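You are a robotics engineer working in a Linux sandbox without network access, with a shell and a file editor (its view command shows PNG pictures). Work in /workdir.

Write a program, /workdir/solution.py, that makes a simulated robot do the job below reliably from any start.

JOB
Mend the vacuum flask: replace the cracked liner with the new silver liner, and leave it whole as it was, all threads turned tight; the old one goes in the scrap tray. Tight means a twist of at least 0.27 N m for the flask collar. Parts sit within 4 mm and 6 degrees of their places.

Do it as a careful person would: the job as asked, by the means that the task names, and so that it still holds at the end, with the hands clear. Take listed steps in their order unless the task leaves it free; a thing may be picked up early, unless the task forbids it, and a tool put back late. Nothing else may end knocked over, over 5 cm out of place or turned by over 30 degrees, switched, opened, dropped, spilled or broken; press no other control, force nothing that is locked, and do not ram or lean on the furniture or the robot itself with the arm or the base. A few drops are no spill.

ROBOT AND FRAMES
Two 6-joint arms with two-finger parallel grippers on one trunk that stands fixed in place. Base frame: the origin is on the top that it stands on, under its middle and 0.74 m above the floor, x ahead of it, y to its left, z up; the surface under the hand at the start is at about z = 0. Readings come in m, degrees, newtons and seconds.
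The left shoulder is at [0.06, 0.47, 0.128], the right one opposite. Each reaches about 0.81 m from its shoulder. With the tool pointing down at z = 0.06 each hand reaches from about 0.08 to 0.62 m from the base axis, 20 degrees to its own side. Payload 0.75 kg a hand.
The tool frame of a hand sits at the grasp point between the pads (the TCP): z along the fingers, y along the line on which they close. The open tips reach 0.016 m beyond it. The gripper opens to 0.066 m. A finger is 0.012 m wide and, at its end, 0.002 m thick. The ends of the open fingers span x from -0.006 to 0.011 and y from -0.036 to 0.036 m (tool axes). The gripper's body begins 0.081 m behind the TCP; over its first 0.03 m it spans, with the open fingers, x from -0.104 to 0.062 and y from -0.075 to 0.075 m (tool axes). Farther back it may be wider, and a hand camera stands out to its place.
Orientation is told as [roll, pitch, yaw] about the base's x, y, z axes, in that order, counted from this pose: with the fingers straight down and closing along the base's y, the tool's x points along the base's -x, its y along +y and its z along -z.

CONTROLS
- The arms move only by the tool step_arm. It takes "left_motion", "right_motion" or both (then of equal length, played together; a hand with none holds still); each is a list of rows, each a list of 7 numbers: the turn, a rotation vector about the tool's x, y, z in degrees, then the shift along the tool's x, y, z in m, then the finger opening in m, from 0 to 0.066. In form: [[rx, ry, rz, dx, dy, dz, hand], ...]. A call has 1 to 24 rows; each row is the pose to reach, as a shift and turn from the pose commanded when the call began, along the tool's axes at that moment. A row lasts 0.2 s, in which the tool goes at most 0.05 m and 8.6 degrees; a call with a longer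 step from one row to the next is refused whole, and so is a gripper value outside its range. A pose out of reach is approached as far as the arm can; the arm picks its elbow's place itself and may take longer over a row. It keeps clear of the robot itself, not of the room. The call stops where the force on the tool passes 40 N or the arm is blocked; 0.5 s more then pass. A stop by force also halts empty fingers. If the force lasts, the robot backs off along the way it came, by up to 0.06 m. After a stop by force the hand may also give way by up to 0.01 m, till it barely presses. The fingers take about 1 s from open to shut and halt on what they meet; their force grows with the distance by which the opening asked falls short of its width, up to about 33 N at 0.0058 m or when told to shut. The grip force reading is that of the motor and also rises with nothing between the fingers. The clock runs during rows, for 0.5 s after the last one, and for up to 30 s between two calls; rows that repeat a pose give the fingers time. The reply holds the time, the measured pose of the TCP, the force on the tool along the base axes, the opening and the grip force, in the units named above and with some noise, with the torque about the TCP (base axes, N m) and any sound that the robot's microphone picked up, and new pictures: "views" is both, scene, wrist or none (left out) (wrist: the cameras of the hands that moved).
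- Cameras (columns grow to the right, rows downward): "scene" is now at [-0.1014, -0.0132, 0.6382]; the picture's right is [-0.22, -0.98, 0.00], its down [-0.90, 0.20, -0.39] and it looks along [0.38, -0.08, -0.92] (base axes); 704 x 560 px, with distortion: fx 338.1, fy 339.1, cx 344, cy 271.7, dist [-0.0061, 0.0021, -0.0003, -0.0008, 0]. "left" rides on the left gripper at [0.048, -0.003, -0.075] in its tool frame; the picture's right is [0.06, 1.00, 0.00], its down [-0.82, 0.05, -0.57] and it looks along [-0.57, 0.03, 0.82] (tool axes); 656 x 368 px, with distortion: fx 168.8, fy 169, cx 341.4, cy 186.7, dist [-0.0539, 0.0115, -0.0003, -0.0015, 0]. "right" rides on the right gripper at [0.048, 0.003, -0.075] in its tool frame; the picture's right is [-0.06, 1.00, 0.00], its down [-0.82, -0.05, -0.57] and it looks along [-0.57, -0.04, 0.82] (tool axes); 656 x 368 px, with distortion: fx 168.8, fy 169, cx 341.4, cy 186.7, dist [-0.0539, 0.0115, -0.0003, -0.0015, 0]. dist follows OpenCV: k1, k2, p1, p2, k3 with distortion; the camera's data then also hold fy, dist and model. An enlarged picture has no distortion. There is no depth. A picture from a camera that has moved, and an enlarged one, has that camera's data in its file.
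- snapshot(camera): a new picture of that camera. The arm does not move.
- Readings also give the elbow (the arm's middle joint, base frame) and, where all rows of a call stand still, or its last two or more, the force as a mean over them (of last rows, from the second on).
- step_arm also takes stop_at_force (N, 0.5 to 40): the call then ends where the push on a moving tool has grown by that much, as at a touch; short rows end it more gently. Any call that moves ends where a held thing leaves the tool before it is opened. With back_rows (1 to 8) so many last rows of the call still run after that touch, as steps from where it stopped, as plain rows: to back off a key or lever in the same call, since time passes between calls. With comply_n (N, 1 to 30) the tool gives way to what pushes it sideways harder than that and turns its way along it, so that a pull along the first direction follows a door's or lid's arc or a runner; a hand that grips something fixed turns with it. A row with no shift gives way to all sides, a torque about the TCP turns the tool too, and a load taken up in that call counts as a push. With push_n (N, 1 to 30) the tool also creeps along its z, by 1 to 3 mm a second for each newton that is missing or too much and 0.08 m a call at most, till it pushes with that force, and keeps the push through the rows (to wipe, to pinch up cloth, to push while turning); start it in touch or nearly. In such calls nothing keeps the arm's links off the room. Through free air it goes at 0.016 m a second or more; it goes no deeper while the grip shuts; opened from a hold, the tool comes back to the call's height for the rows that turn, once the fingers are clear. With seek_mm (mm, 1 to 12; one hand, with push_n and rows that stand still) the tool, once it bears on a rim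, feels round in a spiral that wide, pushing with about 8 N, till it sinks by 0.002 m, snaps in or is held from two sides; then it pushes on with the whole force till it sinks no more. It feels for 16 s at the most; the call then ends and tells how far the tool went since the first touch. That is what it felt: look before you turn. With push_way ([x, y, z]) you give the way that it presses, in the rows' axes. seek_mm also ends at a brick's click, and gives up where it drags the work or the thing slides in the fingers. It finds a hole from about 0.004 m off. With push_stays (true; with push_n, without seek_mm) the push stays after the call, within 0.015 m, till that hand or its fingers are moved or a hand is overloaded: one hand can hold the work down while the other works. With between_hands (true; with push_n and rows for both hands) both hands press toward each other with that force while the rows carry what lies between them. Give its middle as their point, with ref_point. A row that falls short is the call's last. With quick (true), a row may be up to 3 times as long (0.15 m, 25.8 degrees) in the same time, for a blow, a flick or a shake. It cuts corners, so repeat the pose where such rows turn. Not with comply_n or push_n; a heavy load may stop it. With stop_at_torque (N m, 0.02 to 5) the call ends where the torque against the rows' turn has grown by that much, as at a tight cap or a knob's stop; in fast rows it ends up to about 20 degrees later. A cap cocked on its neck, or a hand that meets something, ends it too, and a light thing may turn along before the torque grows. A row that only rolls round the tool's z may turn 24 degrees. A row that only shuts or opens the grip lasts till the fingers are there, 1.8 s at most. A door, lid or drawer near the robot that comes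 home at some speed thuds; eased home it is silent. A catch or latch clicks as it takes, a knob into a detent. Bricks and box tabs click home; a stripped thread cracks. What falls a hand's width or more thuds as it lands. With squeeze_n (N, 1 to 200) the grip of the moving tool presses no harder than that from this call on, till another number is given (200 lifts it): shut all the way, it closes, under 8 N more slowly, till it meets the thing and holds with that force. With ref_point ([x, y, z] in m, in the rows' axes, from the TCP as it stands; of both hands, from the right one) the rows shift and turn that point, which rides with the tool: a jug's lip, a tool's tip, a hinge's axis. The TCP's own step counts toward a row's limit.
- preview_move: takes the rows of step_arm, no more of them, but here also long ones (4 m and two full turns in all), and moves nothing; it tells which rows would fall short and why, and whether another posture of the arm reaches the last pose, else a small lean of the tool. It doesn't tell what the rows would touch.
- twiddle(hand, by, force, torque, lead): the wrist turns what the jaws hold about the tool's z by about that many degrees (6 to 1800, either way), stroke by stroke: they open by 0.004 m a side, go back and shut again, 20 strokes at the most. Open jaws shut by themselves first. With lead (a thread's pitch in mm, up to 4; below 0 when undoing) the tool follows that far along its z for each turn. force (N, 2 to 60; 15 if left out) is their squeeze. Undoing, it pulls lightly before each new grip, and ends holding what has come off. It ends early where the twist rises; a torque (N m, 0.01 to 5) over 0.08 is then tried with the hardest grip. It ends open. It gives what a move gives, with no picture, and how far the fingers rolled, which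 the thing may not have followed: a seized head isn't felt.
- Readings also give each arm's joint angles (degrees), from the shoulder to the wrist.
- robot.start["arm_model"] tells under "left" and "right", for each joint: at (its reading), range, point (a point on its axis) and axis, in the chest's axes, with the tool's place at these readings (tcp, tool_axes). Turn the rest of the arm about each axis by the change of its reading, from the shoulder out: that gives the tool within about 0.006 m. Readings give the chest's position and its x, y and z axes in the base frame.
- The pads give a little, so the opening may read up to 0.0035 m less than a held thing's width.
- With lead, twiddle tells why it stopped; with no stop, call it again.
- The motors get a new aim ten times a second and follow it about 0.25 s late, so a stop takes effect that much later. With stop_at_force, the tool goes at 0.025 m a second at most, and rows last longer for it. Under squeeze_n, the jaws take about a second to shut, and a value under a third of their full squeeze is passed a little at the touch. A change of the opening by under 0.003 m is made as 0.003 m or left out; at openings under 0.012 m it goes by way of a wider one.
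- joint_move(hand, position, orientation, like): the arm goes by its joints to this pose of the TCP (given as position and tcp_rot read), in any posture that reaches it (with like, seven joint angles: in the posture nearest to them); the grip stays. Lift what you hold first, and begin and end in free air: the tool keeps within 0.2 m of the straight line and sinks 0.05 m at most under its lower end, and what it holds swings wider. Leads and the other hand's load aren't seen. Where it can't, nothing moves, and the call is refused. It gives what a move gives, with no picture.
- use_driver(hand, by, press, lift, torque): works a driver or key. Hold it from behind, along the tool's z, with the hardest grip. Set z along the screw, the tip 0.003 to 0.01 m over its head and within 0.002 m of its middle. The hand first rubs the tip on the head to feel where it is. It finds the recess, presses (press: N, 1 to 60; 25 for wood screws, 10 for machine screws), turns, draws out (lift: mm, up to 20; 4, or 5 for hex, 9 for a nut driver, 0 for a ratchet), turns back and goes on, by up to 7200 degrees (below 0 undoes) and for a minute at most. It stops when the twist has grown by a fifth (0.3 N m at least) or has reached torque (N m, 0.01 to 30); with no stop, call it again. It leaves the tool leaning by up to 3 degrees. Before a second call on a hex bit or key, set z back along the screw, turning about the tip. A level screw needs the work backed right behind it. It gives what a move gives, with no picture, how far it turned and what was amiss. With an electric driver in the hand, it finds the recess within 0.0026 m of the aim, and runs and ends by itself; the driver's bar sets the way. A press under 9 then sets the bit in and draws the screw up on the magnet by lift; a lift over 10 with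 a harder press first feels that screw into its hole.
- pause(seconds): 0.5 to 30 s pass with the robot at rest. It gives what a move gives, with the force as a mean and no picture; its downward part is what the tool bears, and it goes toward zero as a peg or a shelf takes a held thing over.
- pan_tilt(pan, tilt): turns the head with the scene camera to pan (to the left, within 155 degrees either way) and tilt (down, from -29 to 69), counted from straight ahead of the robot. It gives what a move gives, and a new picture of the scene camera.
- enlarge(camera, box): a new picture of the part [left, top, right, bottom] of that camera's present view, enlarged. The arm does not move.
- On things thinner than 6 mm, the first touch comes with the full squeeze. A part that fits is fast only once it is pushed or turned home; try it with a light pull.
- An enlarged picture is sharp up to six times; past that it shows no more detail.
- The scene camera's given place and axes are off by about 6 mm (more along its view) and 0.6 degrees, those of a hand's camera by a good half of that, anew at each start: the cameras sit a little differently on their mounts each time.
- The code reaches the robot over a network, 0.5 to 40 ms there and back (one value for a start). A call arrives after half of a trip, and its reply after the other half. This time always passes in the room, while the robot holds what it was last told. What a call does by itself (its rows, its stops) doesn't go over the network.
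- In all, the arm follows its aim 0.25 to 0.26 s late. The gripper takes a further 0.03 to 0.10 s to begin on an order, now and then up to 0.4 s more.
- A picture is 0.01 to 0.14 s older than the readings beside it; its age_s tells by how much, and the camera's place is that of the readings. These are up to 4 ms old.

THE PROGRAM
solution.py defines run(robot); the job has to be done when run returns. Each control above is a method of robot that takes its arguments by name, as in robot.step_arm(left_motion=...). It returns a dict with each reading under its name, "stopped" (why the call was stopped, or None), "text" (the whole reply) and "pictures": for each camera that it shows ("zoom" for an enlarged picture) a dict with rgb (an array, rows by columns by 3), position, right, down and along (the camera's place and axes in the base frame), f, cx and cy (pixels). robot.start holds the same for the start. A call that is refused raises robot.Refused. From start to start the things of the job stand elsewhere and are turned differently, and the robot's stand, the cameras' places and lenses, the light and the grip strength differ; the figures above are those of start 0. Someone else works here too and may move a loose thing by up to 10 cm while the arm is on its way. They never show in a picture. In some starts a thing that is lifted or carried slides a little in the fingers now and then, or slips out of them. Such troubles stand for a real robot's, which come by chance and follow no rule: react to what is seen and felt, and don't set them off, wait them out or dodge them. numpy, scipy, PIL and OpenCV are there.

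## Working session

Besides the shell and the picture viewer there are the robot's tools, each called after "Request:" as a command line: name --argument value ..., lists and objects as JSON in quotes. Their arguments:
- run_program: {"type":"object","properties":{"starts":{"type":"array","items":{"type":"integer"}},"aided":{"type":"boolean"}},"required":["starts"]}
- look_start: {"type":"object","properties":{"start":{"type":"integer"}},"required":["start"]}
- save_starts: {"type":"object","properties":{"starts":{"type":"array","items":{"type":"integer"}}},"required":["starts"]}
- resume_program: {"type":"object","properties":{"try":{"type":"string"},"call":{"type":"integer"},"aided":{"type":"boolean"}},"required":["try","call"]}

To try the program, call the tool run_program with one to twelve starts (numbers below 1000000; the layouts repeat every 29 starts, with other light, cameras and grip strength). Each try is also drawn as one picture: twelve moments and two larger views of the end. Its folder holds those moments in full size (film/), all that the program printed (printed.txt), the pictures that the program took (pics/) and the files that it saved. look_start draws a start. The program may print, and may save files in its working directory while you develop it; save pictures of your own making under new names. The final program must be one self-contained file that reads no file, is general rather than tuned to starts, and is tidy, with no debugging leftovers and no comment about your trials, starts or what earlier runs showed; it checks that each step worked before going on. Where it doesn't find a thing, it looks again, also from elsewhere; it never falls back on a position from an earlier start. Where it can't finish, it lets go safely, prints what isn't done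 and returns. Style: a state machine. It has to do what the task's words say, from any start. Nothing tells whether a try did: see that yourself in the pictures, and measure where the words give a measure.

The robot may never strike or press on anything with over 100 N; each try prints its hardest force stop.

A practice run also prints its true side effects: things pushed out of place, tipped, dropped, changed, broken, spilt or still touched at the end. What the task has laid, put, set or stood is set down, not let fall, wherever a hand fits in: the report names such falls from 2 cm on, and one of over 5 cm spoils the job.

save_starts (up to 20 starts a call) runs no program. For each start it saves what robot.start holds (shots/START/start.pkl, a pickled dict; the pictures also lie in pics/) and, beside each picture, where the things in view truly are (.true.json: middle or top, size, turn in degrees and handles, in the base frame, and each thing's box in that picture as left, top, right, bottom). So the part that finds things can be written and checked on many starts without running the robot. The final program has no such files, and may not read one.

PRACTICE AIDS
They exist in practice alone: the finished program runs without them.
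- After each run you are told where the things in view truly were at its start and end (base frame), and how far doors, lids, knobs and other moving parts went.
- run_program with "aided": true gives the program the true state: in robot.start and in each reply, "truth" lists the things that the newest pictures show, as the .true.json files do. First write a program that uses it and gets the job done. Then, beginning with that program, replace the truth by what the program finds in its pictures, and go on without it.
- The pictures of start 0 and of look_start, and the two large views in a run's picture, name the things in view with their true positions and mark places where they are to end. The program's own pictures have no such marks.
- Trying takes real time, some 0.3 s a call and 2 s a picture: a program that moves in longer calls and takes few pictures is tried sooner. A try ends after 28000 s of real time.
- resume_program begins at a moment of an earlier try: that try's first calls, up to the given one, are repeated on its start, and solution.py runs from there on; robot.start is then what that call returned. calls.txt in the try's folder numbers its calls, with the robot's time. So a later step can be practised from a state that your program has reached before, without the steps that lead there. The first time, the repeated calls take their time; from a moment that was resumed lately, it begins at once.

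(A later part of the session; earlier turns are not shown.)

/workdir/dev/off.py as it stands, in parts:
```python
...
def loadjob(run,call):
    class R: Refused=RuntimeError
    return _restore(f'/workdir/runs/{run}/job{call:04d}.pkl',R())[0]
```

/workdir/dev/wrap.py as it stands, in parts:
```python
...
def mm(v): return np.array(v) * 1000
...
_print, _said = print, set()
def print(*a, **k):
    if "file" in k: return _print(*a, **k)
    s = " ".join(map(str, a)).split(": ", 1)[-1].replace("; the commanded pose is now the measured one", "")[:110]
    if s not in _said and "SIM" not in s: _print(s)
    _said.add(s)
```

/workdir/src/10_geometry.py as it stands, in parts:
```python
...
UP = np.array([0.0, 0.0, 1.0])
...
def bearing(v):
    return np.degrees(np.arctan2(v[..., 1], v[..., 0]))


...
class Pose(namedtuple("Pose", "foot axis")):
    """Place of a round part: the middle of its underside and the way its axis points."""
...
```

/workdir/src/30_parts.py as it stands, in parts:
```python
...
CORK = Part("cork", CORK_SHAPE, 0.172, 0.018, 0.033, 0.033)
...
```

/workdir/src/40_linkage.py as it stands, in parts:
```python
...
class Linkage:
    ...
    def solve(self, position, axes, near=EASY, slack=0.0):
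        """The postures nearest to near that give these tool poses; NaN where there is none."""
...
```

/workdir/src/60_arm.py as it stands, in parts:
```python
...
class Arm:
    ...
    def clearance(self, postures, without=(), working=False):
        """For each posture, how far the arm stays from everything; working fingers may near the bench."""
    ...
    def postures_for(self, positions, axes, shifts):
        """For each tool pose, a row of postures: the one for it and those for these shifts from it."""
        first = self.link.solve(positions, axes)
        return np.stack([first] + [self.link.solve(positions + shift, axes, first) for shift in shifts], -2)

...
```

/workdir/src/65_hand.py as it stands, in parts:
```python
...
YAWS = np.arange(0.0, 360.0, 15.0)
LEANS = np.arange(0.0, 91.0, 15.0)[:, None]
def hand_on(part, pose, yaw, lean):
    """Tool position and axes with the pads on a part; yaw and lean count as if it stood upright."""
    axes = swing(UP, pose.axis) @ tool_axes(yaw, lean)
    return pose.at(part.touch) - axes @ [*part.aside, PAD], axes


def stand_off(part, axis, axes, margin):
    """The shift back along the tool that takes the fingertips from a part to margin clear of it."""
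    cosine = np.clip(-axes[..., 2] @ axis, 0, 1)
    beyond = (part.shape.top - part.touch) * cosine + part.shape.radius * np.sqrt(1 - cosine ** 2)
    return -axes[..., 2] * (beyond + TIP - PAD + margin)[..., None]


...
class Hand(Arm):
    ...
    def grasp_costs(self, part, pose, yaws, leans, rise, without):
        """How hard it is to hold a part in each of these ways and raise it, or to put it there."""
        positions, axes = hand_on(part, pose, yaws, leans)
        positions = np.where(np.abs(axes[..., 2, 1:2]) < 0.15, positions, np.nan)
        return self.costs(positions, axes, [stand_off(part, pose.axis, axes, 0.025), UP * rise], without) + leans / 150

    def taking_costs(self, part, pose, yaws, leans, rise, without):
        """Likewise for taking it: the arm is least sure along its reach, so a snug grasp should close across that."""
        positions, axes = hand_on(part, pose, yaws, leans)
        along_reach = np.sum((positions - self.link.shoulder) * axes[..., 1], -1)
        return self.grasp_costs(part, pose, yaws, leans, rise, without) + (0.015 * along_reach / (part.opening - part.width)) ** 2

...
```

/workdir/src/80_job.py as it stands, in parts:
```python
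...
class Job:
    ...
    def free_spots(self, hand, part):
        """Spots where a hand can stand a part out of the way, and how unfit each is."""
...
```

```bash
cd /workdir; cat dev/slip.py; echo ------; cat dev/wrap.py; echo -----; cat dev/ed.py dev/off.py dev/res.sh dev/lg.sh dev/sum.sh
```

```text
# simulated slips (dev only): SLIP_P = chance per (part, phase); SLIP_ONLY limits the parts
SLIP_P, SLIP_ONLY, SLIP_H = 0.35, None, (0.02, 0.06)
_SL = {"done": set(), "rng": None, "z": {}}
_close = Hand.close_on
def _cl(self, part, pose):
    _close(self, part, pose)
    if _SL["rng"] is None:
        _SL["rng"] = np.random.default_rng(int(abs(sum(self.rig.robot.start["left_joint angles"]) + 7 * sum(self.rig.robot.start["right_joint angles"])) * 1000))
    key = (part.name, OLD_LINER in self.room.inside and part is not OLD_LINER)
    if key not in _SL["done"]:
        _SL["done"].add(key)
        if _SL["rng"].random() < SLIP_P and (SLIP_ONLY is None or key in SLIP_ONLY):
            _SL["z"][part.name] = self.read_pose[0][2] + _SL["rng"].uniform(*SLIP_H) * (0.6 if part is FLASK else 1)
Hand.close_on = _cl
_send = Arm.send
def _sd(self, aims, **options):
    z = _SL["z"].get(self.part.name) if self.part else None
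    if z is not None and self.holding:
        high = np.flatnonzero(self.drive.chain(aims)[2][:, 2] - self.drive.chain(self.aim)[2][2] + self.read_pose[0][2] > z)
        if len(high):
            del _SL["z"][self.part.name]
            _send(self, aims[:high[0] + 1], **options)
            log("!! SIMULATED SLIP", self.part.name, mm(self.position))
            self.opening = min(self.gap + (0.016 if self.part is SEAL_ACROSS else 0.005), OPEN)
            _send(self, self.aim[None])
            self.opening = 0.0
            with suppress(Trouble): _send(self, self.aim[None])
            raise Trouble("SIM the held thing left the tool")
    return _send(self, aims, **options)
Arm.send = _sd
------


# ======================= development wrapper (never in the final file) =======================
import pickle, time, traceback
np.set_printoptions(precision=1, suppress=True, linewidth=200)
_LOG = open("log.txt", "w")
_S = {"n": 0, "pic": 0, "t": 0.0, "truth": None, "reply": None}
def log(*a):
    print(f"[{_S['n']} t={_S['t']:.0f}]", *a, file=_LOG, flush=True)
def mm(v): return np.array(v) * 1000
_call = Rig.call
def _logged(self, control, **k):
    try:
        r = _call(self, control, **k)
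    except Trouble as e:
        log("REFUSED", control, e); raise
    _S["n"] += 1; _S["t"] = r.get("time_s", _S["t"]); _S["reply"] = r
    if r.get("truth"): _S["truth"] = r["truth"]
    h = k.get("hand") or next((s for s in ("left", "right") if s + "_motion" in k), None)
    if h:
        rows = k.get(h + "_motion") or [[0] * 7]
        extra = " | ".join(x for x in r["text"].split("\n") if not x.startswith(("left_", "right_", "chest", "head", "time_s")) and "joints allow" not in x)
        log(f"  {h[0].upper()} {len(rows)}r p={mm(r[h+'_position'])} q={np.delete(r[h+'_joint angles'],2)} F={r[h+'_ft_force']} Mz={r[h+'_moment'][2]} gap={r[h+'_finger_gap']*1000:.1f}/{r[h+'_gripper_force']:.0f}",
            {a: b for a, b in k.items() if not a.endswith("_motion")} or "", r["stopped"] or "", extra[:160])
    return r
Rig.call = _logged
_fit = fit_shape
def fit_shape(view, shape, guess, *a, **k):
    if len(a) > 3: a, k = a[:3], dict(blockers=a[3])
    f = _fit(view, shape, guess, *a, **k)
    _S["pic"] += 1
    hgt = shape.top
    log(f"  fit#{_S['pic']} {'+'.join(str(c) for c, _ in shape.pieces)} top={mm(f.pose.at(hgt))} d={mm(f.pose.at(hgt)-guess.at(hgt))} ax={np.degrees(f.pose.axis[:2])} sup={f.support:.2f} sc={f.score:.2f}")
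    im = np.clip(view.rgb * 1.3, 0, 255).astype(np.uint8)
    line = outline_in(view, shape, f.pose, k.get("blockers", ()))
    for p in line.pixels: cv2.circle(im, tuple(np.round(p * 16).astype(int)), 14, (0, 255, 255), -1, cv2.LINE_AA, 4)
    cv2.putText(im, f"#{_S['pic']} {f.support:.2f}", (5, 25), 0, 0.8, (255, 255, 0), 2)
    cv2.imwrite(f"fit{_S['pic']:03d}.jpg", im[..., ::-1])
    state = {a: b for a, b in view.__dict__.items() if a not in ("_made", "rgb", "hidden")}
    state["jpg"] = cv2.imencode(".jpg", view.rgb.astype(np.uint8), [cv2.IMWRITE_JPEG_QUALITY, 97])[1]
    state["mask"] = cv2.imencode(".png", view.hidden.astype(np.uint8))[1]
    pickle.dump(dict(view=state, pieces=shape.pieces, guess=tuple(guess), a=a, k={x: y for x, y in k.items() if x != "blockers"},
                     blockers=[(s.pieces, tuple(p)) for s, p in k.get("blockers", ())], fit=(tuple(f.pose), f.support)), open(f"fit{_S['pic']:03d}.pkl", "wb"))
    return f
_STEPS = []
def _state(name):
    f = getattr(Job, name)
    def g(self, *a):
        log(f"== {name.upper()} inside={[p.name for p in self.room.inside]}" + (f" station={mm(self.station.foot)} {self.station.handle:.0f}" if self.station and name == "bring_flask" else ""))
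        if name != "next_step":
            try: _snapshot(self, name)
            except Exception as e: log("nosnap", e)
        try:
            return f(self, *a)
        except Trouble as e:
            log("!! TROUBLE", e); raise
    setattr(Job, name, g)
_PARTS = {n: globals()[n] for n in 'CASING OLD_LINER NEW_LINER SEAL SEAL_ACROSS COLLAR CORK CUP FLASK'.split()}
def _snapshot(job, name):
    import gzip
    class P(pickle.Pickler):
        def persistent_id(self, o):
            if o is job.rig.robot: return ("robot",)
            if o is job.rig.readings: return ("readings", {k: v for k, v in o.items() if k not in ("pictures", "truth")})
            if isinstance(o, Part): return ("part", next(n for n, p in _PARTS.items() if p is o))
            if isinstance(o, partial) or type(o).__name__ == "method": return ("empty",)
            if isinstance(o, State): return ("state", o.name)
            if isinstance(o, type) and globals().get(o.__name__) is o and o.__module__ == Job.__module__: return ("class", o.__name__)
            if isinstance(o, np.ndarray) and o.size > 100000 and o.dtype == np.float32: return ("half", o.astype(np.float16))
            if isinstance(o, dict) and o and all(isinstance(v, np.ndarray) and v.size > 100000 for v in o.values()): return ("empty",)
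    with gzip.open(f"job{_S['n']:04d}.pkl", "wb", compresslevel=1) as f:
        P(f).dump((job, name, _S["n"], _S["pic"]))
def _restore(path, robot):
    import gzip
    class U(pickle.Unpickler):
        def persistent_load(self, i):
            return {"robot": lambda: robot, "readings": lambda: i[1], "part": lambda: _PARTS[i[1]], "state": lambda: State[i[1]],
                    "class": lambda: globals()[i[1]], "half": lambda: i[1].astype(np.float32), "empty": dict}[i[0]]()
    job, name, _S["n"], _S["pic"] = U(gzip.open(path)).load()
    return job, name
RESUME, PROBE = None, None
for _n in State:
    if _n is not State.DONE: _state(_n.name.lower())
def _note(cls, name, fmt):
    f = getattr(cls, name)
    def g(self, *a, **k):
        r = f(self, *a, **k)
        log(f" > {name}", fmt(self, a, r)); return r
    setattr(cls, name, g)
_note(Arm, "calibrate", lambda s, a, r: f"{r:.2f} {s.link.offsets}")
_note(Arm, "feel", lambda s, a, r: f"short {r*1000:.1f} off {mm(s.position - a[0])}")
_note(Hand, "check_hold", lambda s, a, r: f"{s.part.name} touch@{mm(s.hold.at(s.part.touch))} tilt {np.degrees(s.hold.axis[:2])}")
_note(Hand, "lower", lambda s, a, r: f"short {r*1000:.1f} target {mm(a[0].foot)}")
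_note(Job, "find_flask", lambda s, a, r: f"{r} {mm(s.room.flask.foot) if s.room.flask else None} {s.room.handle}")
_note(Job, "find_part", lambda s, a, r: f"{a[1].name} {r} {mm(s.room.loose[a[1]].foot) if a[1] in s.room.loose else None}")
_note(Job, "grip_collar", lambda s, a, r: f"height {r*1000:.1f}")
_fh = find_handle
def find_handle(*a):
    r = _fh(*a); log("  handle %.0f q=%.2f" % r); return r
_run = run
def run(robot):
    t0 = time.process_time()
    try:
        if RESUME:
            job, name = _restore(RESUME, robot)
            PROBE(job) if PROBE else job.run(State[name.upper()])
        else: _run(robot)
    except Exception: log(traceback.format_exc()); print("EXC", traceback.format_exc()[-300:])
    log("cpu", round(time.process_time() - t0))
_note(Arm, "twist_against", lambda s, a, r: f"peak {r:.2f}")
_slide = Arm.slide
def _sl(self, position, axes=None, within=0.002, pace=0.5):
    n = _S["n"]
    _slide(self, position, axes, within, pace)
    if within < 0.0015: log(f" > slide n={_S['n'] - n} within={within*1000:.1f} off {mm(self.position - position)} sag {self.sag[:3].round(2).tolist()} play {self.play.round(2).tolist()}")
Arm.slide = _sl
_print, _said = print, set()
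def print(*a, **k):
    if "file" in k: return _print(*a, **k)
    s = " ".join(map(str, a)).split(": ", 1)[-1].replace("; the commanded pose is now the measured one", "")[:110]
    if s not in _said and "SIM" not in s: _print(s)
    _said.add(s)
-----
def sub(f, a, b):
    s = open('/workdir/src/'+f).read()
    assert s.count(a) == 1, (f, a, s.count(a))
    open('/workdir/src/'+f, 'w').write(s.replace(a, b))
def between(f, a, b, new):
    s = open('/workdir/src/'+f).read()
    assert s.count(a) == 1 and s.count(b) == 1, (a, b)
    open('/workdir/src/'+f, 'w').write(s[:s.index(a)] + new + s[s.index(b):])
J, H, A, P, R, S, V = '80_job.py', '65_hand.py', '60_arm.py', '70_plan.py', '45_room.py', '50_survey.py', '20_vision.py'
# exec it: loadjob(run, call) -> Job restored offline
import os; os.chdir('/tmp')
import subprocess
_src=''.join(open('/workdir/src/'+f).read() for f in sorted(os.listdir('/workdir/src')))+open('/workdir/dev/wrap.py').read()
exec(compile(_src,'sol','exec'))
os.chdir('/workdir')
def loadjob(run,call):
    class R: Refused=RuntimeError
    return _restore(f'/workdir/runs/{run}/job{call:04d}.pkl',R())[0]
#!/bin/bash
# res.sh RUN CALL [probe.py] : build a dev solution that resumes from that snapshot
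cd /workdir; printf 'RESUME = "/workdir/runs/%s/job%04d.pkl"\n' $1 $2 > dev/_res.py; dev/build.sh dev dev/_res.py $3
#!/bin/bash
# lg.sh RUN [from to] : condensed log; with a range, every line of those calls
f=/workdir/runs/$1/log.txt
if [ -z "$2" ]; then grep -v -E '^\[[0-9]+ t=[0-9]+\]   [LR] [0-9]+r' $f | sed -E 's/ t=[0-9]+\]/]/; s/cream\+red/cas/; s/ +/ /g; s/\[ /[/g' | cut -c1-150
else awk -v a=$2 -v b=$3 '{n=substr($1,2)+0} n>=a&&n<=b' $f | sed -E 's/cream\+red/cas/; s/ +/ /g; s/\[ /[/g' | cut -c1-${4:-170}; fi
#!/bin/bash
# sum.sh RUNPREFIX : one-screen digest of each try
for r in /workdir/runs/$1_start*; do
echo "$(basename $r): $(grep -c '' $r/calls.txt) calls; lower: $(grep '> lower' $r/log.txt | sed -E 's/.*short ([-0-9.]+).*/\1/' | tr '\n' ' ')"
echo "   collar: $(grep -E '> grip_collar|> twist_against' $r/log.txt | sed -E 's/.*height /h/; s/.*peak /T/' | tr '\n' ' ')"
echo "   minsup: $(grep -E 'fit#' $r/log.txt | sed -E 's/.*fit#([0-9]+) ([^ ]+) .*sup=([0-9.]+).*/\3 #\1:\2/' | sort | head -5 | tr '\n' ' ') maxF: $(grep -oE 'F=\[[^]]*\]' $r/log.txt | tr -d 'F=[],' | awk '{f=sqrt($1*$1+$2*$2+$3*$3); if(f>m)m=f} END{print int(m)}') $(grep -oE 'heard: [a-z ]+' $r/log.txt | sed 's/heard: //' | tr '\n' ',')"
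grep TROUBLE $r/log.txt | cut -c1-120
done
```

```bash
cd /workdir; cat src/50_survey.py
```

```text
# --------------------------------------------------------------------------------------
# Finding things in a wide picture of the bench
# --------------------------------------------------------------------------------------

BENCH_CHROMA = np.array([-0.19, -0.19])


def rectangle(size, spacing):
    """Points along the sides of a level rectangle, with their outward ways."""
    points, outward = [], []
    for k, way in enumerate(heading(a) for a in (0, 90, 180, 270)):
        depth, length = size[k % 2], size[1 - k % 2]
        for along in np.linspace(-0.42, 0.42, max(int(length / spacing), 3)) * length:
            points.append(way * depth / 2 + np.cross(UP, way) * along)
            outward.append(way)
    return np.array(points), np.array(outward)


def placed(points, places):
    """Points of a thing's own frame at each of the places (x, y, yaw)."""
    return points @ about(2, places[:, 2]).transpose(0, 2, 1) + (places * [1, 1, 0])[:, None]


def bench_lattice(room, spacing, margin):
    """Evenly spread spots that lie at least margin inside the bench's edge."""
    spots = lattice(*[np.arange(-0.66, 0.67, spacing)] * 2, [0.0])
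    return spots[room.from_bench_edge(spots) > margin]


def colour_cast(view, spots):
    """How far a view shows the bench, looked for at these spots, off its usual tint."""
    pixels = view.project(spots)
    casts = chroma(view.sample(pixels[view.shows(pixels) & (view.depth(spots) > 0.02)])) - BENCH_CHROMA
    casts = casts[np.linalg.norm(casts, axis=-1) < 0.17]
    return np.median(casts, 0) if len(casts) else np.zeros(2)


def solid_corners(solid):
    ring = np.array([heading(a) for a in range(0, 360, 30)]) * solid.radius
    return (lattice(*[(-1, 1)] * 3)[:, None] * solid.half + ring).reshape(-1, 3) @ solid.axes.T + solid.middle


class Survey:
    """Reads one wide view, leaving the arms out of it; zoom(points) gives an enlarged view of these points."""

    def __init__(self, view, zoom, room, arms):
        self.view, self.zoom, self.room = view, zoom, room
        for arm in arms:
            centres, radii = arm.link.balls(arm.posture, arm.gap, arm.load)
            for centre, radius in zip(centres[0], radii):
                if view.depth(centre) > 0.1 and centre[2] > 0.2:
                    view.hide(centre + unit(lattice(*[(-1, -0.4, 0.4, 1)] * 3)) * (radius + 0.012))
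        view.cast = colour_cast(view, bench_lattice(room, 0.02, 0.0) if room.bench
                                else lattice(np.linspace(0.0, 0.26, 20), np.linspace(-0.36, 0.36, 50), [0.0]))
        self.tints = chroma(view.blurred(1.0)) - view.cast - BENCH_CHROMA
        self.bench = self.tinted((0, 0), 0.075)

    def tinted(self, offset, width):
        """How near each pixel's tint is to the bench's plus an offset."""
        return np.exp(-(np.linalg.norm(self.tints - offset, axis=-1) / width) ** 4).astype(np.float32)

    def contrast(self, image, inner, outer):
        """For each row of point pairs, how much stronger an image is at the inner than at the outer points."""
        inner, outer = self.view.project(inner), self.view.project(outer)
        seen = self.view.shows(inner) & self.view.shows(outer)
        return np.sum((sample(image, inner) - sample(image, outer)) * seen, -1) / (0.5 * seen.sum(-1) + 0.5 * seen.shape[-1])

    def find_bench(self):
        points, outward = rectangle(BENCH_SIZE, 0.02)
        green = self.tinted((0, 0), 0.13)

        def score(places, level):
            gap = max(0.016 / 2 ** level, 0.005)
            inner, outer = (self.view.project(placed(points + outward * gap * s, places)) for s in (-1, 1))
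            step = np.log(self.view.sample(inner) + 10) - np.log(self.view.sample(outer) + 10)
            change = np.maximum(step.mean(-1), 3 * step.std(-1))
            return np.mean(sample(green, inner) * np.minimum(change / 0.2, 1) * self.view.shows(inner) * self.view.shows(outer), -1)

        place, quality = climb(score, np.zeros(3), [0.02, 0.02, 3], (16, 8, 3), 4)
        return Patch(at_height(place, 0), place[2]) if quality > 0.2 else None

    def find_walls(self, bench):
        """A wall stands along each side of the bench beyond which the wall's paint shows."""
        paint = (self.tints[..., 0] < 0.03).astype(np.float32)
        points, outward = rectangle(BENCH_SIZE + 0.12, 0.02)
        walls = []
        for side in range(4):
            way = heading(bench.yaw + 90 * side)
            row = points[outward @ heading(90 * side) > 0.5] @ turn(UP * bench.yaw).T + bench.middle
            pixels = self.view.project(row)
            seen = self.view.shows(pixels) & (sample(self.view.blurred(1.0), pixels).min(-1) < 120)
            foot = bench.middle + way * (BENCH_SIZE[side % 2] / 2 + 0.02)
            beyond_robot = np.dot(foot, way) > 0.25 and np.max(np.array([SHOULDER, SHOULDER * [1, -1, 1]]) @ way) < foot @ way
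            if beyond_robot and (seen.sum() < 4 or sample(paint, pixels[seen]).mean() > 0.6):
                walls.append(Solid.box(foot + way * 0.5 - UP, bench.yaw + 90 * side, 1.0, 4.0, 3.0))
        return walls

    def on_bench(self, name, score, steps, turns, floor):
        """The place on the bench with the best score, if that passes floor."""
        room = self.room

        def kept_on(places, level):
            spots = places * [1, 1, 0]
            return score(places, level) * (room.from_bench_edge(spots) > 0) * (room.distance(spots + UP * 0.01, [name, *room.loose]) > 0.03)

        reach = np.abs(turn(UP * room.bench.yaw)[:2, :2]) @ BENCH_SIZE / 2
        place, quality = climb(kept_on, room.bench.middle * [1, 1, 0], steps, (*(reach / steps[:2]).astype(int), turns), 5)
        return Patch(at_height(place, 0), place[2]) if quality > floor else None

    def find_leaflet(self):
        """The leaflet, by the middle of its lower edge."""
        paper = self.tinted((0.2, 0.12), 0.16) * (self.view.blurred(1.0).mean(-1) > 70)
        paper = cv2.morphologyEx(paper.astype(np.float32), cv2.MORPH_CLOSE, np.ones((9, 9), np.uint8))
        rise = np.array([0, LEAFLET_SLANT, LEAFLET_HEIGHT])
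        points, outward = (p @ np.array([[1, 0, 0], unit(rise), [0, 0, 0]]) for p in rectangle((LEAFLET_WIDTH, norm(rise)), 0.035))

        def score(places, level):
            gap = max(0.03 / 2 ** level, 0.006)
            return self.contrast(paper, *(placed(points + rise / 2 + outward * gap * s, places) for s in (-1, 1)))

        return self.on_bench("leaflet", score, np.array([0.03, 0.03, 12]), 15, 0.35)

    def find_tray(self):
        grey = self.tinted((0.17, 0.21), 0.14)
        points, outward = rectangle(TRAY_SIZE, 0.022)

        def score(places, level):
            gap = max(0.018 / 2 ** level, 0.007)
            rim, ways = placed(points, places), placed(outward, places * [0, 0, 1])
            rim[..., 2] = TRAY_RIM * (np.sum((self.view.origin - rim) * ways, -1) < 0)
            return self.contrast(grey, rim - ways * gap, rim + ways * gap)

        return self.on_bench("tray", score, np.array([0.015, 0.015, 10]), 9, 0.35)

    def find_holder(self):
        brown = self.tinted((0.42, -0.15), 0.2)
        ring = np.array([heading(a) for a in range(0, 360, 20)])

        def score(places, level):
            return self.contrast(brown, placed(ring * 0.032 + UP * 0.025, places), placed(ring * 0.085, places))

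        return self.on_bench("holder", score, np.array([0.012, 0.012, 0]), 0, 0.5)

    def scan(self, shape, attitudes, without, count):
        """The likeliest poses, best first, of a round thing resting on the bench in one of these attitudes."""
        room, tile = self.room, 0.1
        step, blur = (0.004, 1.6) if len(attitudes) < 3 else (0.007, 2.4)
        shifts = lattice(*[np.arange(-tile / 2, tile / 2, step)] * 2, [0.0])
        found = []
        for middle in bench_lattice(room, tile, -tile / 2):
            free = shifts[(room.from_bench_edge(middle + shifts) > 0)
                          & (room.distance(middle + shifts + UP * 0.02, without) > 0.5 * shape.radius)]
            for attitude in attitudes if len(free) else ():
                line = outline_in(self.view, shape, Pose(middle + attitude.foot, attitude.axis), spacing=shape.radius / 5,
                                  whole=True)
                points = line.points + free[:, None]
                core = self.view.project(middle + free[:, None] + attitude.at(np.linspace(0.2, 1, 6)[:, None] * shape.top))
                scores = (agreement(self.view, line, self.view.project(points), blur)
                          * np.minimum(1.3 - sample(self.bench, core).mean(-1), 1))
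                found.append((scores.max(), Pose(middle + free[np.argmax(scores)] + attitude.foot, attitude.axis)))
        poses = []
        for score, pose in sorted(found, key=lambda entry: -entry[0]):
            if score > 0.1 and len(poses) < count and all(
                    norm(pose.at(shape.top / 2) - other.at(shape.top / 2)) > 0.04 or pose.axis @ other.axis < 0.5
                    for other in poses):
                poses.append(pose)
        return poses

    def guesses(self, shape, known, kinds, without):
        """Poses that are worth a closer look: the known one, then the likeliest in each kind of attitude."""
        if known is not None:
            yield known
        for attitudes in kinds:
            yield from self.scan(shape, attitudes, without, 3)

    def closer_look(self, shape, guess, blockers=()):
        """Fit a thing that rests on the bench in an enlarged view; gives the view, the fit, and its pose on the bench."""
        view = self.zoom(envelope(shape, guess, 0.05))
        view.cast = self.view.cast
        level, half = norm(guess.axis[:2]), shape.top / 2
        fit = fit_shape(view, shape, guess, 0.015, 1.0 + 5.0 * level, 0.01, blockers)
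        axis = heading(bearing(fit.pose.axis)) * level + UP * guess.axis[2]
        return view, fit, Pose(view.on_level(view.project(fit.pose.at(half)), guess.at(half)[2]) - axis * half, axis)

    def is_bare(self, spots, radius):
        """Whether bare bench shows all round each of these spots."""
        disc = lattice(*[np.linspace(-radius, radius, 9)] * 2, [0.0])
        pixels = self.view.project(spots[:, None] + disc[np.linalg.norm(disc, axis=1) <= radius * 1.01])
        return np.mean((sample(self.tinted((0, 0), 0.12), pixels) > 0.3) & self.view.shows(pixels), -1) > 0.93


def resting(shape, axis):
    """The attitude of a round thing that rests over the origin with its axis pointing this way."""
    return Pose(UP * shape.underhang(axis) - axis * [1, 1, 0] * shape.top / 2, axis)


def attitudes_of(part):
    """The ways in which a part can rest, likeliest kind first: standing, lying and upside down."""
    taper = np.tan(np.radians(COLLAR_TAPER if part is COLLAR else 0.0))
    kinds = [[UP], [unit(heading(a) - UP * taper) for a in range(0, 360, 15)], [-UP]]
    return [[resting(part.shape, axis) for axis in axes] for axes in kinds[:1 if part is SEAL else 3]]


def find_handle(view, pose, blockers):
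    """The bearing at which the flask's handle shows best as a pale ridge, and how clearly it does."""
    bearings = np.arange(0, 360, 1.0)
    bar = np.array([(0.052, 0.111), (0.062, 0.111), (0.072, 0.109), (0.081, 0.101), (0.084, 0.09), (0.084, 0.075),
                    (0.084, 0.06), (0.081, 0.045), (0.07, 0.036), (0.058, 0.035)])
    points = heading(bearings)[:, None] * bar[:, :1] + pose.at(bar[:, 1:])
    aside = unit(np.cross(np.gradient(points, axis=1), view.origin - points)) * HANDLE_RADIUS
    blur = max(0.0012 * view.f[0] / view.depth(pose.at(0.08)), 0.7)
    left, *inner, right = (view.sample(view.project(points + aside * s), blur) for s in (-1.7, -0.5, 0.5, 1.7))
    ridge = np.log((np.minimum(*inner).min(-1) + 10) / (np.maximum(left.min(-1), right.min(-1)) + 10))
    seen = view.shows(view.project(points))
    for shape, place in blockers:
        frame = swing(UP, place.axis)
        seen &= ~shape.hides((points.reshape(-1, 3) - place.foot) @ frame, (view.origin - place.foot) @ frame).reshape(seen.shape)
    scores = np.mean(np.clip(ridge / 0.3, -0.2, 1) * view.likeness(sum(inner) / 2, "cream") * seen, -1)
    scores = ndimage.gaussian_filter1d(scores, 1.5, mode="wrap")
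    return float(bearings[np.argmax(scores)]), float(scores.max())
```

```bash
cd /workdir; dev/lg.sh 054_start61 | grep -E "==|!!|find_part|find_flask" | sed -n 1,70p | cut -c1-140; ls runs/054_start61/*.pkl | grep job | tr '\n' ' ' | sed 's/runs\/054_start61\///g'
```

```text
[0] == START inside=['cracked liner', 'seal', 'collar', 'cork', 'cup']
[2] == SURVEY inside=['cracked liner', 'seal', 'collar', 'cork', 'cup']
[6] > find_flask True [115.3 -123.3 0. ] 217.0
[7] > find_part new liner True [141. 14.2 -0. ]
[7] == CALIBRATE inside=['cracked liner', 'seal', 'collar', 'cork', 'cup']
[18] == CALIBRATE inside=['cracked liner', 'seal', 'collar', 'cork', 'cup']
[30] == PLAN inside=['cracked liner', 'seal', 'collar', 'cork', 'cup']
[30] == SURVEY inside=['cracked liner', 'seal', 'collar', 'cork', 'cup']
[32] > find_flask True [112.4 -121.9 0.4] 217.0
[33] > find_part new liner True [141. 14.2 -0. ]
[33] == MAKE_HANDY inside=['cracked liner', 'seal', 'collar', 'cork', 'cup']
[68] == SURVEY inside=['cracked liner', 'seal', 'collar', 'cork', 'cup']
[71] > find_flask True [112.4 -121.9 0.4] 217.0
[72] > find_part new liner True [-40.3 -198.5 -0.1]
[72] == BRING_FLASK inside=['cracked liner', 'seal', 'collar', 'cork', 'cup'] station=[100. -140. 0.] 54
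[100] == SURVEY inside=['cracked liner', 'seal', 'collar', 'cork', 'cup']
[103] > find_flask True [100.1 -138.4 -0.1] 56.0
[104] > find_part new liner True [-40.3 -198.5 -0.1]
[104] == STEADY inside=['cracked liner', 'seal', 'collar', 'cork', 'cup']
[114] == TAKE_OFF inside=['cracked liner', 'seal', 'collar', 'cork', 'cup']
[154] == SURVEY inside=['cracked liner', 'seal', 'collar', 'cork']
[157] > find_part new liner True [-40.3 -198.5 -0.1]
[157] == TAKE_OFF inside=['cracked liner', 'seal', 'collar', 'cork']
[187] == SURVEY inside=['cracked liner', 'seal', 'collar']
[190] > find_part new liner True [-40.3 -198.5 -0.1]
[190] == TAKE_OFF inside=['cracked liner', 'seal', 'collar']
[255] !! SIMULATED SLIP collar [104. -144.1 247.2]
[257] !! TROUBLE SIM the held thing left the tool
[257] == RECOVER inside=['cracked liner', 'seal']
[262] == SURVEY inside=['cracked liner', 'seal', 'collar']
[265] > find_part new liner True [-40.3 -198.5 -0.1]
[266] > find_part cork True [301.8 -299.4 1.2]
[267] > find_part cup True [280.1 -198.5 0.5]
[267] == INSPECT inside=['cracked liner', 'seal', 'collar']
[270] == SURVEY inside=['cracked liner', 'seal', 'collar']
[274] > find_part new liner True [-40.3 -198.5 -0.1]
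[274] == TAKE_OFF inside=['cracked liner', 'seal', 'collar']
[319] == SURVEY inside=['cracked liner', 'seal']
[322] > find_part new liner True [-40.3 -198.5 -0.1]
[322] == TAKE_OFF inside=['cracked liner', 'seal']
[360] == SURVEY inside=['cracked liner']
[363] > find_part new liner True [-40.3 -198.5 -0.1]
[363] == SCRAP inside=['cracked liner']
[433] == SURVEY inside=[]
[436] > find_flask True [101. -144.1 0.4] 57.0
[437] > find_part cracked liner True [217. 230.1 3.9]
[438] > find_part new liner True [-40.3 -198.5 -0.1]
[438] == STEADY inside=[]
[448] == PUT_ON inside=[]
[499] == SURVEY inside=['new liner']
[502] > find_part cracked liner True [217. 230.1 3.9]
[502] == PUT_ON inside=['new liner']
[544] == FASTEN inside=['new liner', 'seal']
[548] == SURVEY inside=['new liner', 'seal']
[551] > find_part cracked liner True [217. 230.1 3.9]
[551] == PUT_ON inside=['new liner', 'seal']
[570] !! SIMULATED SLIP collar [354.5 -392.9 133. ]
[572] !! TROUBLE SIM the held thing left the tool
[572] == RECOVER inside=['new liner', 'seal']
[577] == SURVEY inside=['new liner', 'seal', 'collar']
[580] > find_part cracked liner True [217. 230.1 3.9]
[581] > find_part cork True [301.8 -299.4 1.2]
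[582] > find_part cup True [280.1 -198.5 0.5]
[582] == INSPECT inside=['new liner', 'seal', 'collar']
[588] == SURVEY inside=['new liner', 'seal']
[591] > find_part cracked liner True [217. 230.1 3.9]
[592] > find_part collar True [363.9 -394.2 -0. ]
[592] == PUT_ON inside=['new liner', 'seal']
[638] == FASTEN inside=['new liner', 'seal', 'collar']
[766] == SURVEY inside=['new liner', 'seal', 'collar']
job0000.pkl job0002.pkl job0007.pkl job0018.pkl job0030.pkl job0033.pkl job0068.pkl job0072.pkl job0100.pkl job0104.pkl job0114.pkl job0154.pkl job0157.pkl job0187.pkl job0190.pkl job0257.pkl job0262.pkl job0267.pkl job0270.pkl job0274.pkl job0319.pkl job0322.pkl job0360.pkl job0363.pkl job0433.pkl job0438.pkl job0448.pkl job0499.pkl job0502.pkl job0544.pkl job0548.pkl job0551.pkl job0572.pkl job0577.pkl job0582.pkl job0588.pkl job0592.pkl job0638.pkl job0766.pkl job0769.pkl job0787.pkl job0792.pkl job0796.pkl job0801.pkl job0809.pkl job0846.pkl job0850.pkl job0860.pkl job0867.pkl job0877.pkl job0884.pkl job0886.pkl job0890.pkl job0900.pkl job0907.pkl job0909.pkl job0913.pkl job0923.pkl job0930.pkl job0932.pkl job0936.pkl job0946.pkl job0953.pkl job0955.pkl job0959.pkl job0969.pkl job0976.pkl job0978.pkl job0982.pkl job0992.pkl job0999.pkl job1001.pkl job1005.pkl job1015.pkl job1022.pkl job1024.pkl job1028.pkl job1038.pkl job1045.pkl job1049.pkl job1053.pkl job1063.pkl job1070.pkl job1072.pkl job1076.pkl job1086.pkl job1093.pkl job1095.pkl job1099.pkl job1109.pkl job1116.pkl job1119.pkl job1123.pkl job1133.pkl job1140.pkl job1143.pkl job1147.pkl job1157.pkl job1164.pkl job1167.pkl job1171.pkl job1181.pkl job1188.pkl job1191.pkl job1195.pkl job1205.pkl job1212.pkl job1215.pkl job1219.pkl job1229.pkl job1236.pkl job1238.pkl job1242.pkl job1252.pkl job1259.pkl job1261.pkl job1265.pkl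 job1275.pkl job1282.pkl job1284.pkl job1288.pkl job1298.pkl job1305.pkl job1307.pkl job1311.pkl 
```

```bash
cd /workdir; dev/lg.sh 054_start61 | grep -E "==|!!|find_part|find_flask" | sed -n 71,105p | cut -c1-140
cat > /tmp/a.py <<'E'
exec(open('/workdir/dev/off.py').read())
job=loadjob('054_start61',884)
room=job.room
print({p.name:(mm(q.foot),q.axis.round(2)) for p,q in room.loose.items()}, mm(room.flask.foot), room.handle)
pose=room.loose[CORK]
for hand in job.hands:
    yaws=bearing(pose.axis)+YAWS
    positions,axes=hand_on(CORK,pose,yaws,LEANS)
    ok=np.abs(axes[...,2,1])<0.15
    t=hand.taking_costs(CORK,pose,yaws,LEANS,0.04,[CORK,"other arm"])
    print(hand.side, [(int(LEANS[i,0]),int(YAWS[j]),round(float(t[i,j]),2)) for i,j in zip(*np.nonzero(ok)) if axes[i,j,2,2]<0.01])
    spots,unfit=job.free_spots(job.worker,CORK)
    s=hand.grasp_costs(CORK,Pose(spots[:,None,None],UP),YAWS[::2],LEANS,0.04,[CORK,"other arm"])
    print(' setting by lean',(s.min(-1)+unfit[:,None]).min(0))
E
python3 /tmp/a.py
```

```text
[769] > find_part cracked liner True [217. 230.1 3.9]
[769] == PUT_ON inside=['new liner', 'seal', 'collar']
[785] !! SIMULATED SLIP cork [314.4 -289.5 111.1]
[787] !! TROUBLE SIM the held thing left the tool
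[787] == RECOVER inside=['new liner', 'seal', 'collar']
[792] == SURVEY inside=['new liner', 'seal', 'collar', 'cork']
[795] > find_part cracked liner True [217. 230.1 3.9]
[796] > find_part cup True [280.1 -198.5 0.5]
[796] == INSPECT inside=['new liner', 'seal', 'collar', 'cork']
[801] == SURVEY inside=['new liner', 'seal', 'collar']
[805] > find_part cracked liner True [217. 230.1 3.9]
[809] > find_part cork True [180.4 -258.1 17.5]
[809] == MAKE_HANDY inside=['new liner', 'seal', 'collar']
[846] == SURVEY inside=['new liner', 'seal', 'collar']
[849] > find_flask True [96.3 -130.4 -1.6] 49.0
[850] > find_part cracked liner True [217. 230.1 3.9]
[850] == MAKE_HANDY inside=['new liner', 'seal', 'collar']
[850] !! TROUBLE neither arm can get at the cork
[850] == RECOVER inside=['new liner', 'seal', 'collar']
[860] == SURVEY inside=['new liner', 'seal', 'collar']
[864] > find_flask True [96.3 -130.4 -1.6] 49.0
[865] > find_part cracked liner True [217. 230.1 3.9]
[866] > find_part cork True [180.4 -258.1 17.5]
[867] > find_part cup True [-39.7 -199.6 -0.7]
[867] == MAKE_HANDY inside=['new liner', 'seal', 'collar']
[867] !! TROUBLE neither arm can get at the cork
[867] == RECOVER inside=['new liner', 'seal', 'collar']
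[877] == SURVEY inside=['new liner', 'seal', 'collar']
[881] > find_flask True [96.3 -130.4 -1.6] 49.0
[882] > find_part cracked liner True [217. 230.1 3.9]
[883] > find_part cork True [180.4 -258.1 17.5]
[884] > find_part cup True [-39.7 -199.6 -0.7]
[884] == INSPECT inside=['new liner', 'seal', 'collar']
[886] == SURVEY inside=['new liner', 'seal', 'collar']
[889] > find_flask True [96.3 -130.4 -1.6] 49.0
(array([217. , 230.1,   3.9]), array([0., 0., 1.])), 'cork': (array([ 180.4, -258.1,   17.5]), array([ 1. , -0
left [(0, 0, inf), (0, 180, inf), (15, 0, inf), (30, 0, inf), (45, 0, inf), (60, 0, inf), (75, 0, inf), (90, 0
 setting by lean [inf inf 0.5 0.6 1.1 inf inf]
right [(0, 0, inf), (0, 180, inf), (15, 0, inf), (30, 0, inf), (45, 0, inf), (60, 0, inf), (75, 0, inf), (90, 
 setting by lean [0.3 0.4 0.5 0.6 1.1 inf inf]
```

```bash
cd /workdir; cat > /tmp/a.py <<'E'
exec(open('/workdir/dev/off.py').read())
job=loadjob('054_start61',850)
room=job.room
for p,q in room.loose.items(): _print(p.name,mm(q.foot),q.axis.round(2))
_print(mm(room.flask.foot), room.handle)
pose=room.loose[CORK]
hand=job.hands[1]
for lean in (30,45,60,75,90):
    positions,axes=hand_on(CORK,pose,bearing(pose.axis)+0.0,float(lean))
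    ps=hand.postures_for(positions,axes,[stand_off(CORK,pose.axis,axes,0.025),UP*0.04])
    _print(lean, mm(positions), axes[:,2].round(2), ps[0], hand.link.solve(positions,axes,slack=40), hand.clearance(np.nan_to_num(ps),[CORK,"other arm"],True)*1000, hand.taking_costs(CORK,pose,np.array([bearing(pose.axis)]),np.array([[float(lean)]]),0.04,[CORK,"other arm"]))
E
python3 /tmp/a.py; grep -n "def tool_axes" -A8 src/10_geometry.py
```

```text
cracked liner [217.  230.1   3.9] [0. 0. 1.]
cork [ 180.4 -258.1   17.5] [ 1.  -0.2  0. ]
cup [ -39.7 -199.6   -0.7] [0. 0. 1.]
[  96.3 -130.4   -1.6] 49.0
30 [ 220.2 -267.7   19.8] [-0.8  0.2 -0.5] [ 26.1  39.4 105.6  36.2  88.2  19.4] [ 26.1  39.4 105.6  36.2  88.2  19.4] [-23.2  -1.1  11.9] [[inf]]
45 [ 219.3 -267.5   21.7] [-0.7  0.2 -0.7] [ 29.7  29.6 110.9  32.3  77.2  24.3] [ 29.7  29.6 110.9  32.3  77.2  24.3] [-9.4 23.6 11.1] [[inf]]
60 [ 218.  -267.2   23.4] [-0.5  0.1 -0.9] [ 35.   20.5 116.4  26.8  65.9  32. ] [ 35.   20.5 116.4  26.8  65.9  32. ] [-8.9 22.7 10.4] [[inf]]
75 [ 216.4 -266.7   24.7] [-0.2  0.1 -1. ] [ 42.7  12.6 121.6  17.7  55.   44.4] [ 42.7  12.6 121.6  17.7  55.   44.4] [-8.3 20.7  9.9] [[inf]]
90 [ 214.4 -266.3   25.5] [ 0.  0. -1.] [ 52.8   7.2 126.3   2.5  46.3  64.2] [ 52.8   7.2 126.3   2.5  46.3  64.2] [-10.8  20.    9.5] [[inf]]
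65:def tool_axes(yaw, lean=0.0):
66-    """Tool axes with the fingers leaning from straight down toward the bearing yaw."""
67-    return about(2, yaw) @ about(1, -lean) @ FINGERS_DOWN
68-
69-
70-def lattice(*axes):
71-    return np.stack(np.meshgrid(*axes, indexing="ij"), -1).reshape(-1, len(axes))
72-
73-
```

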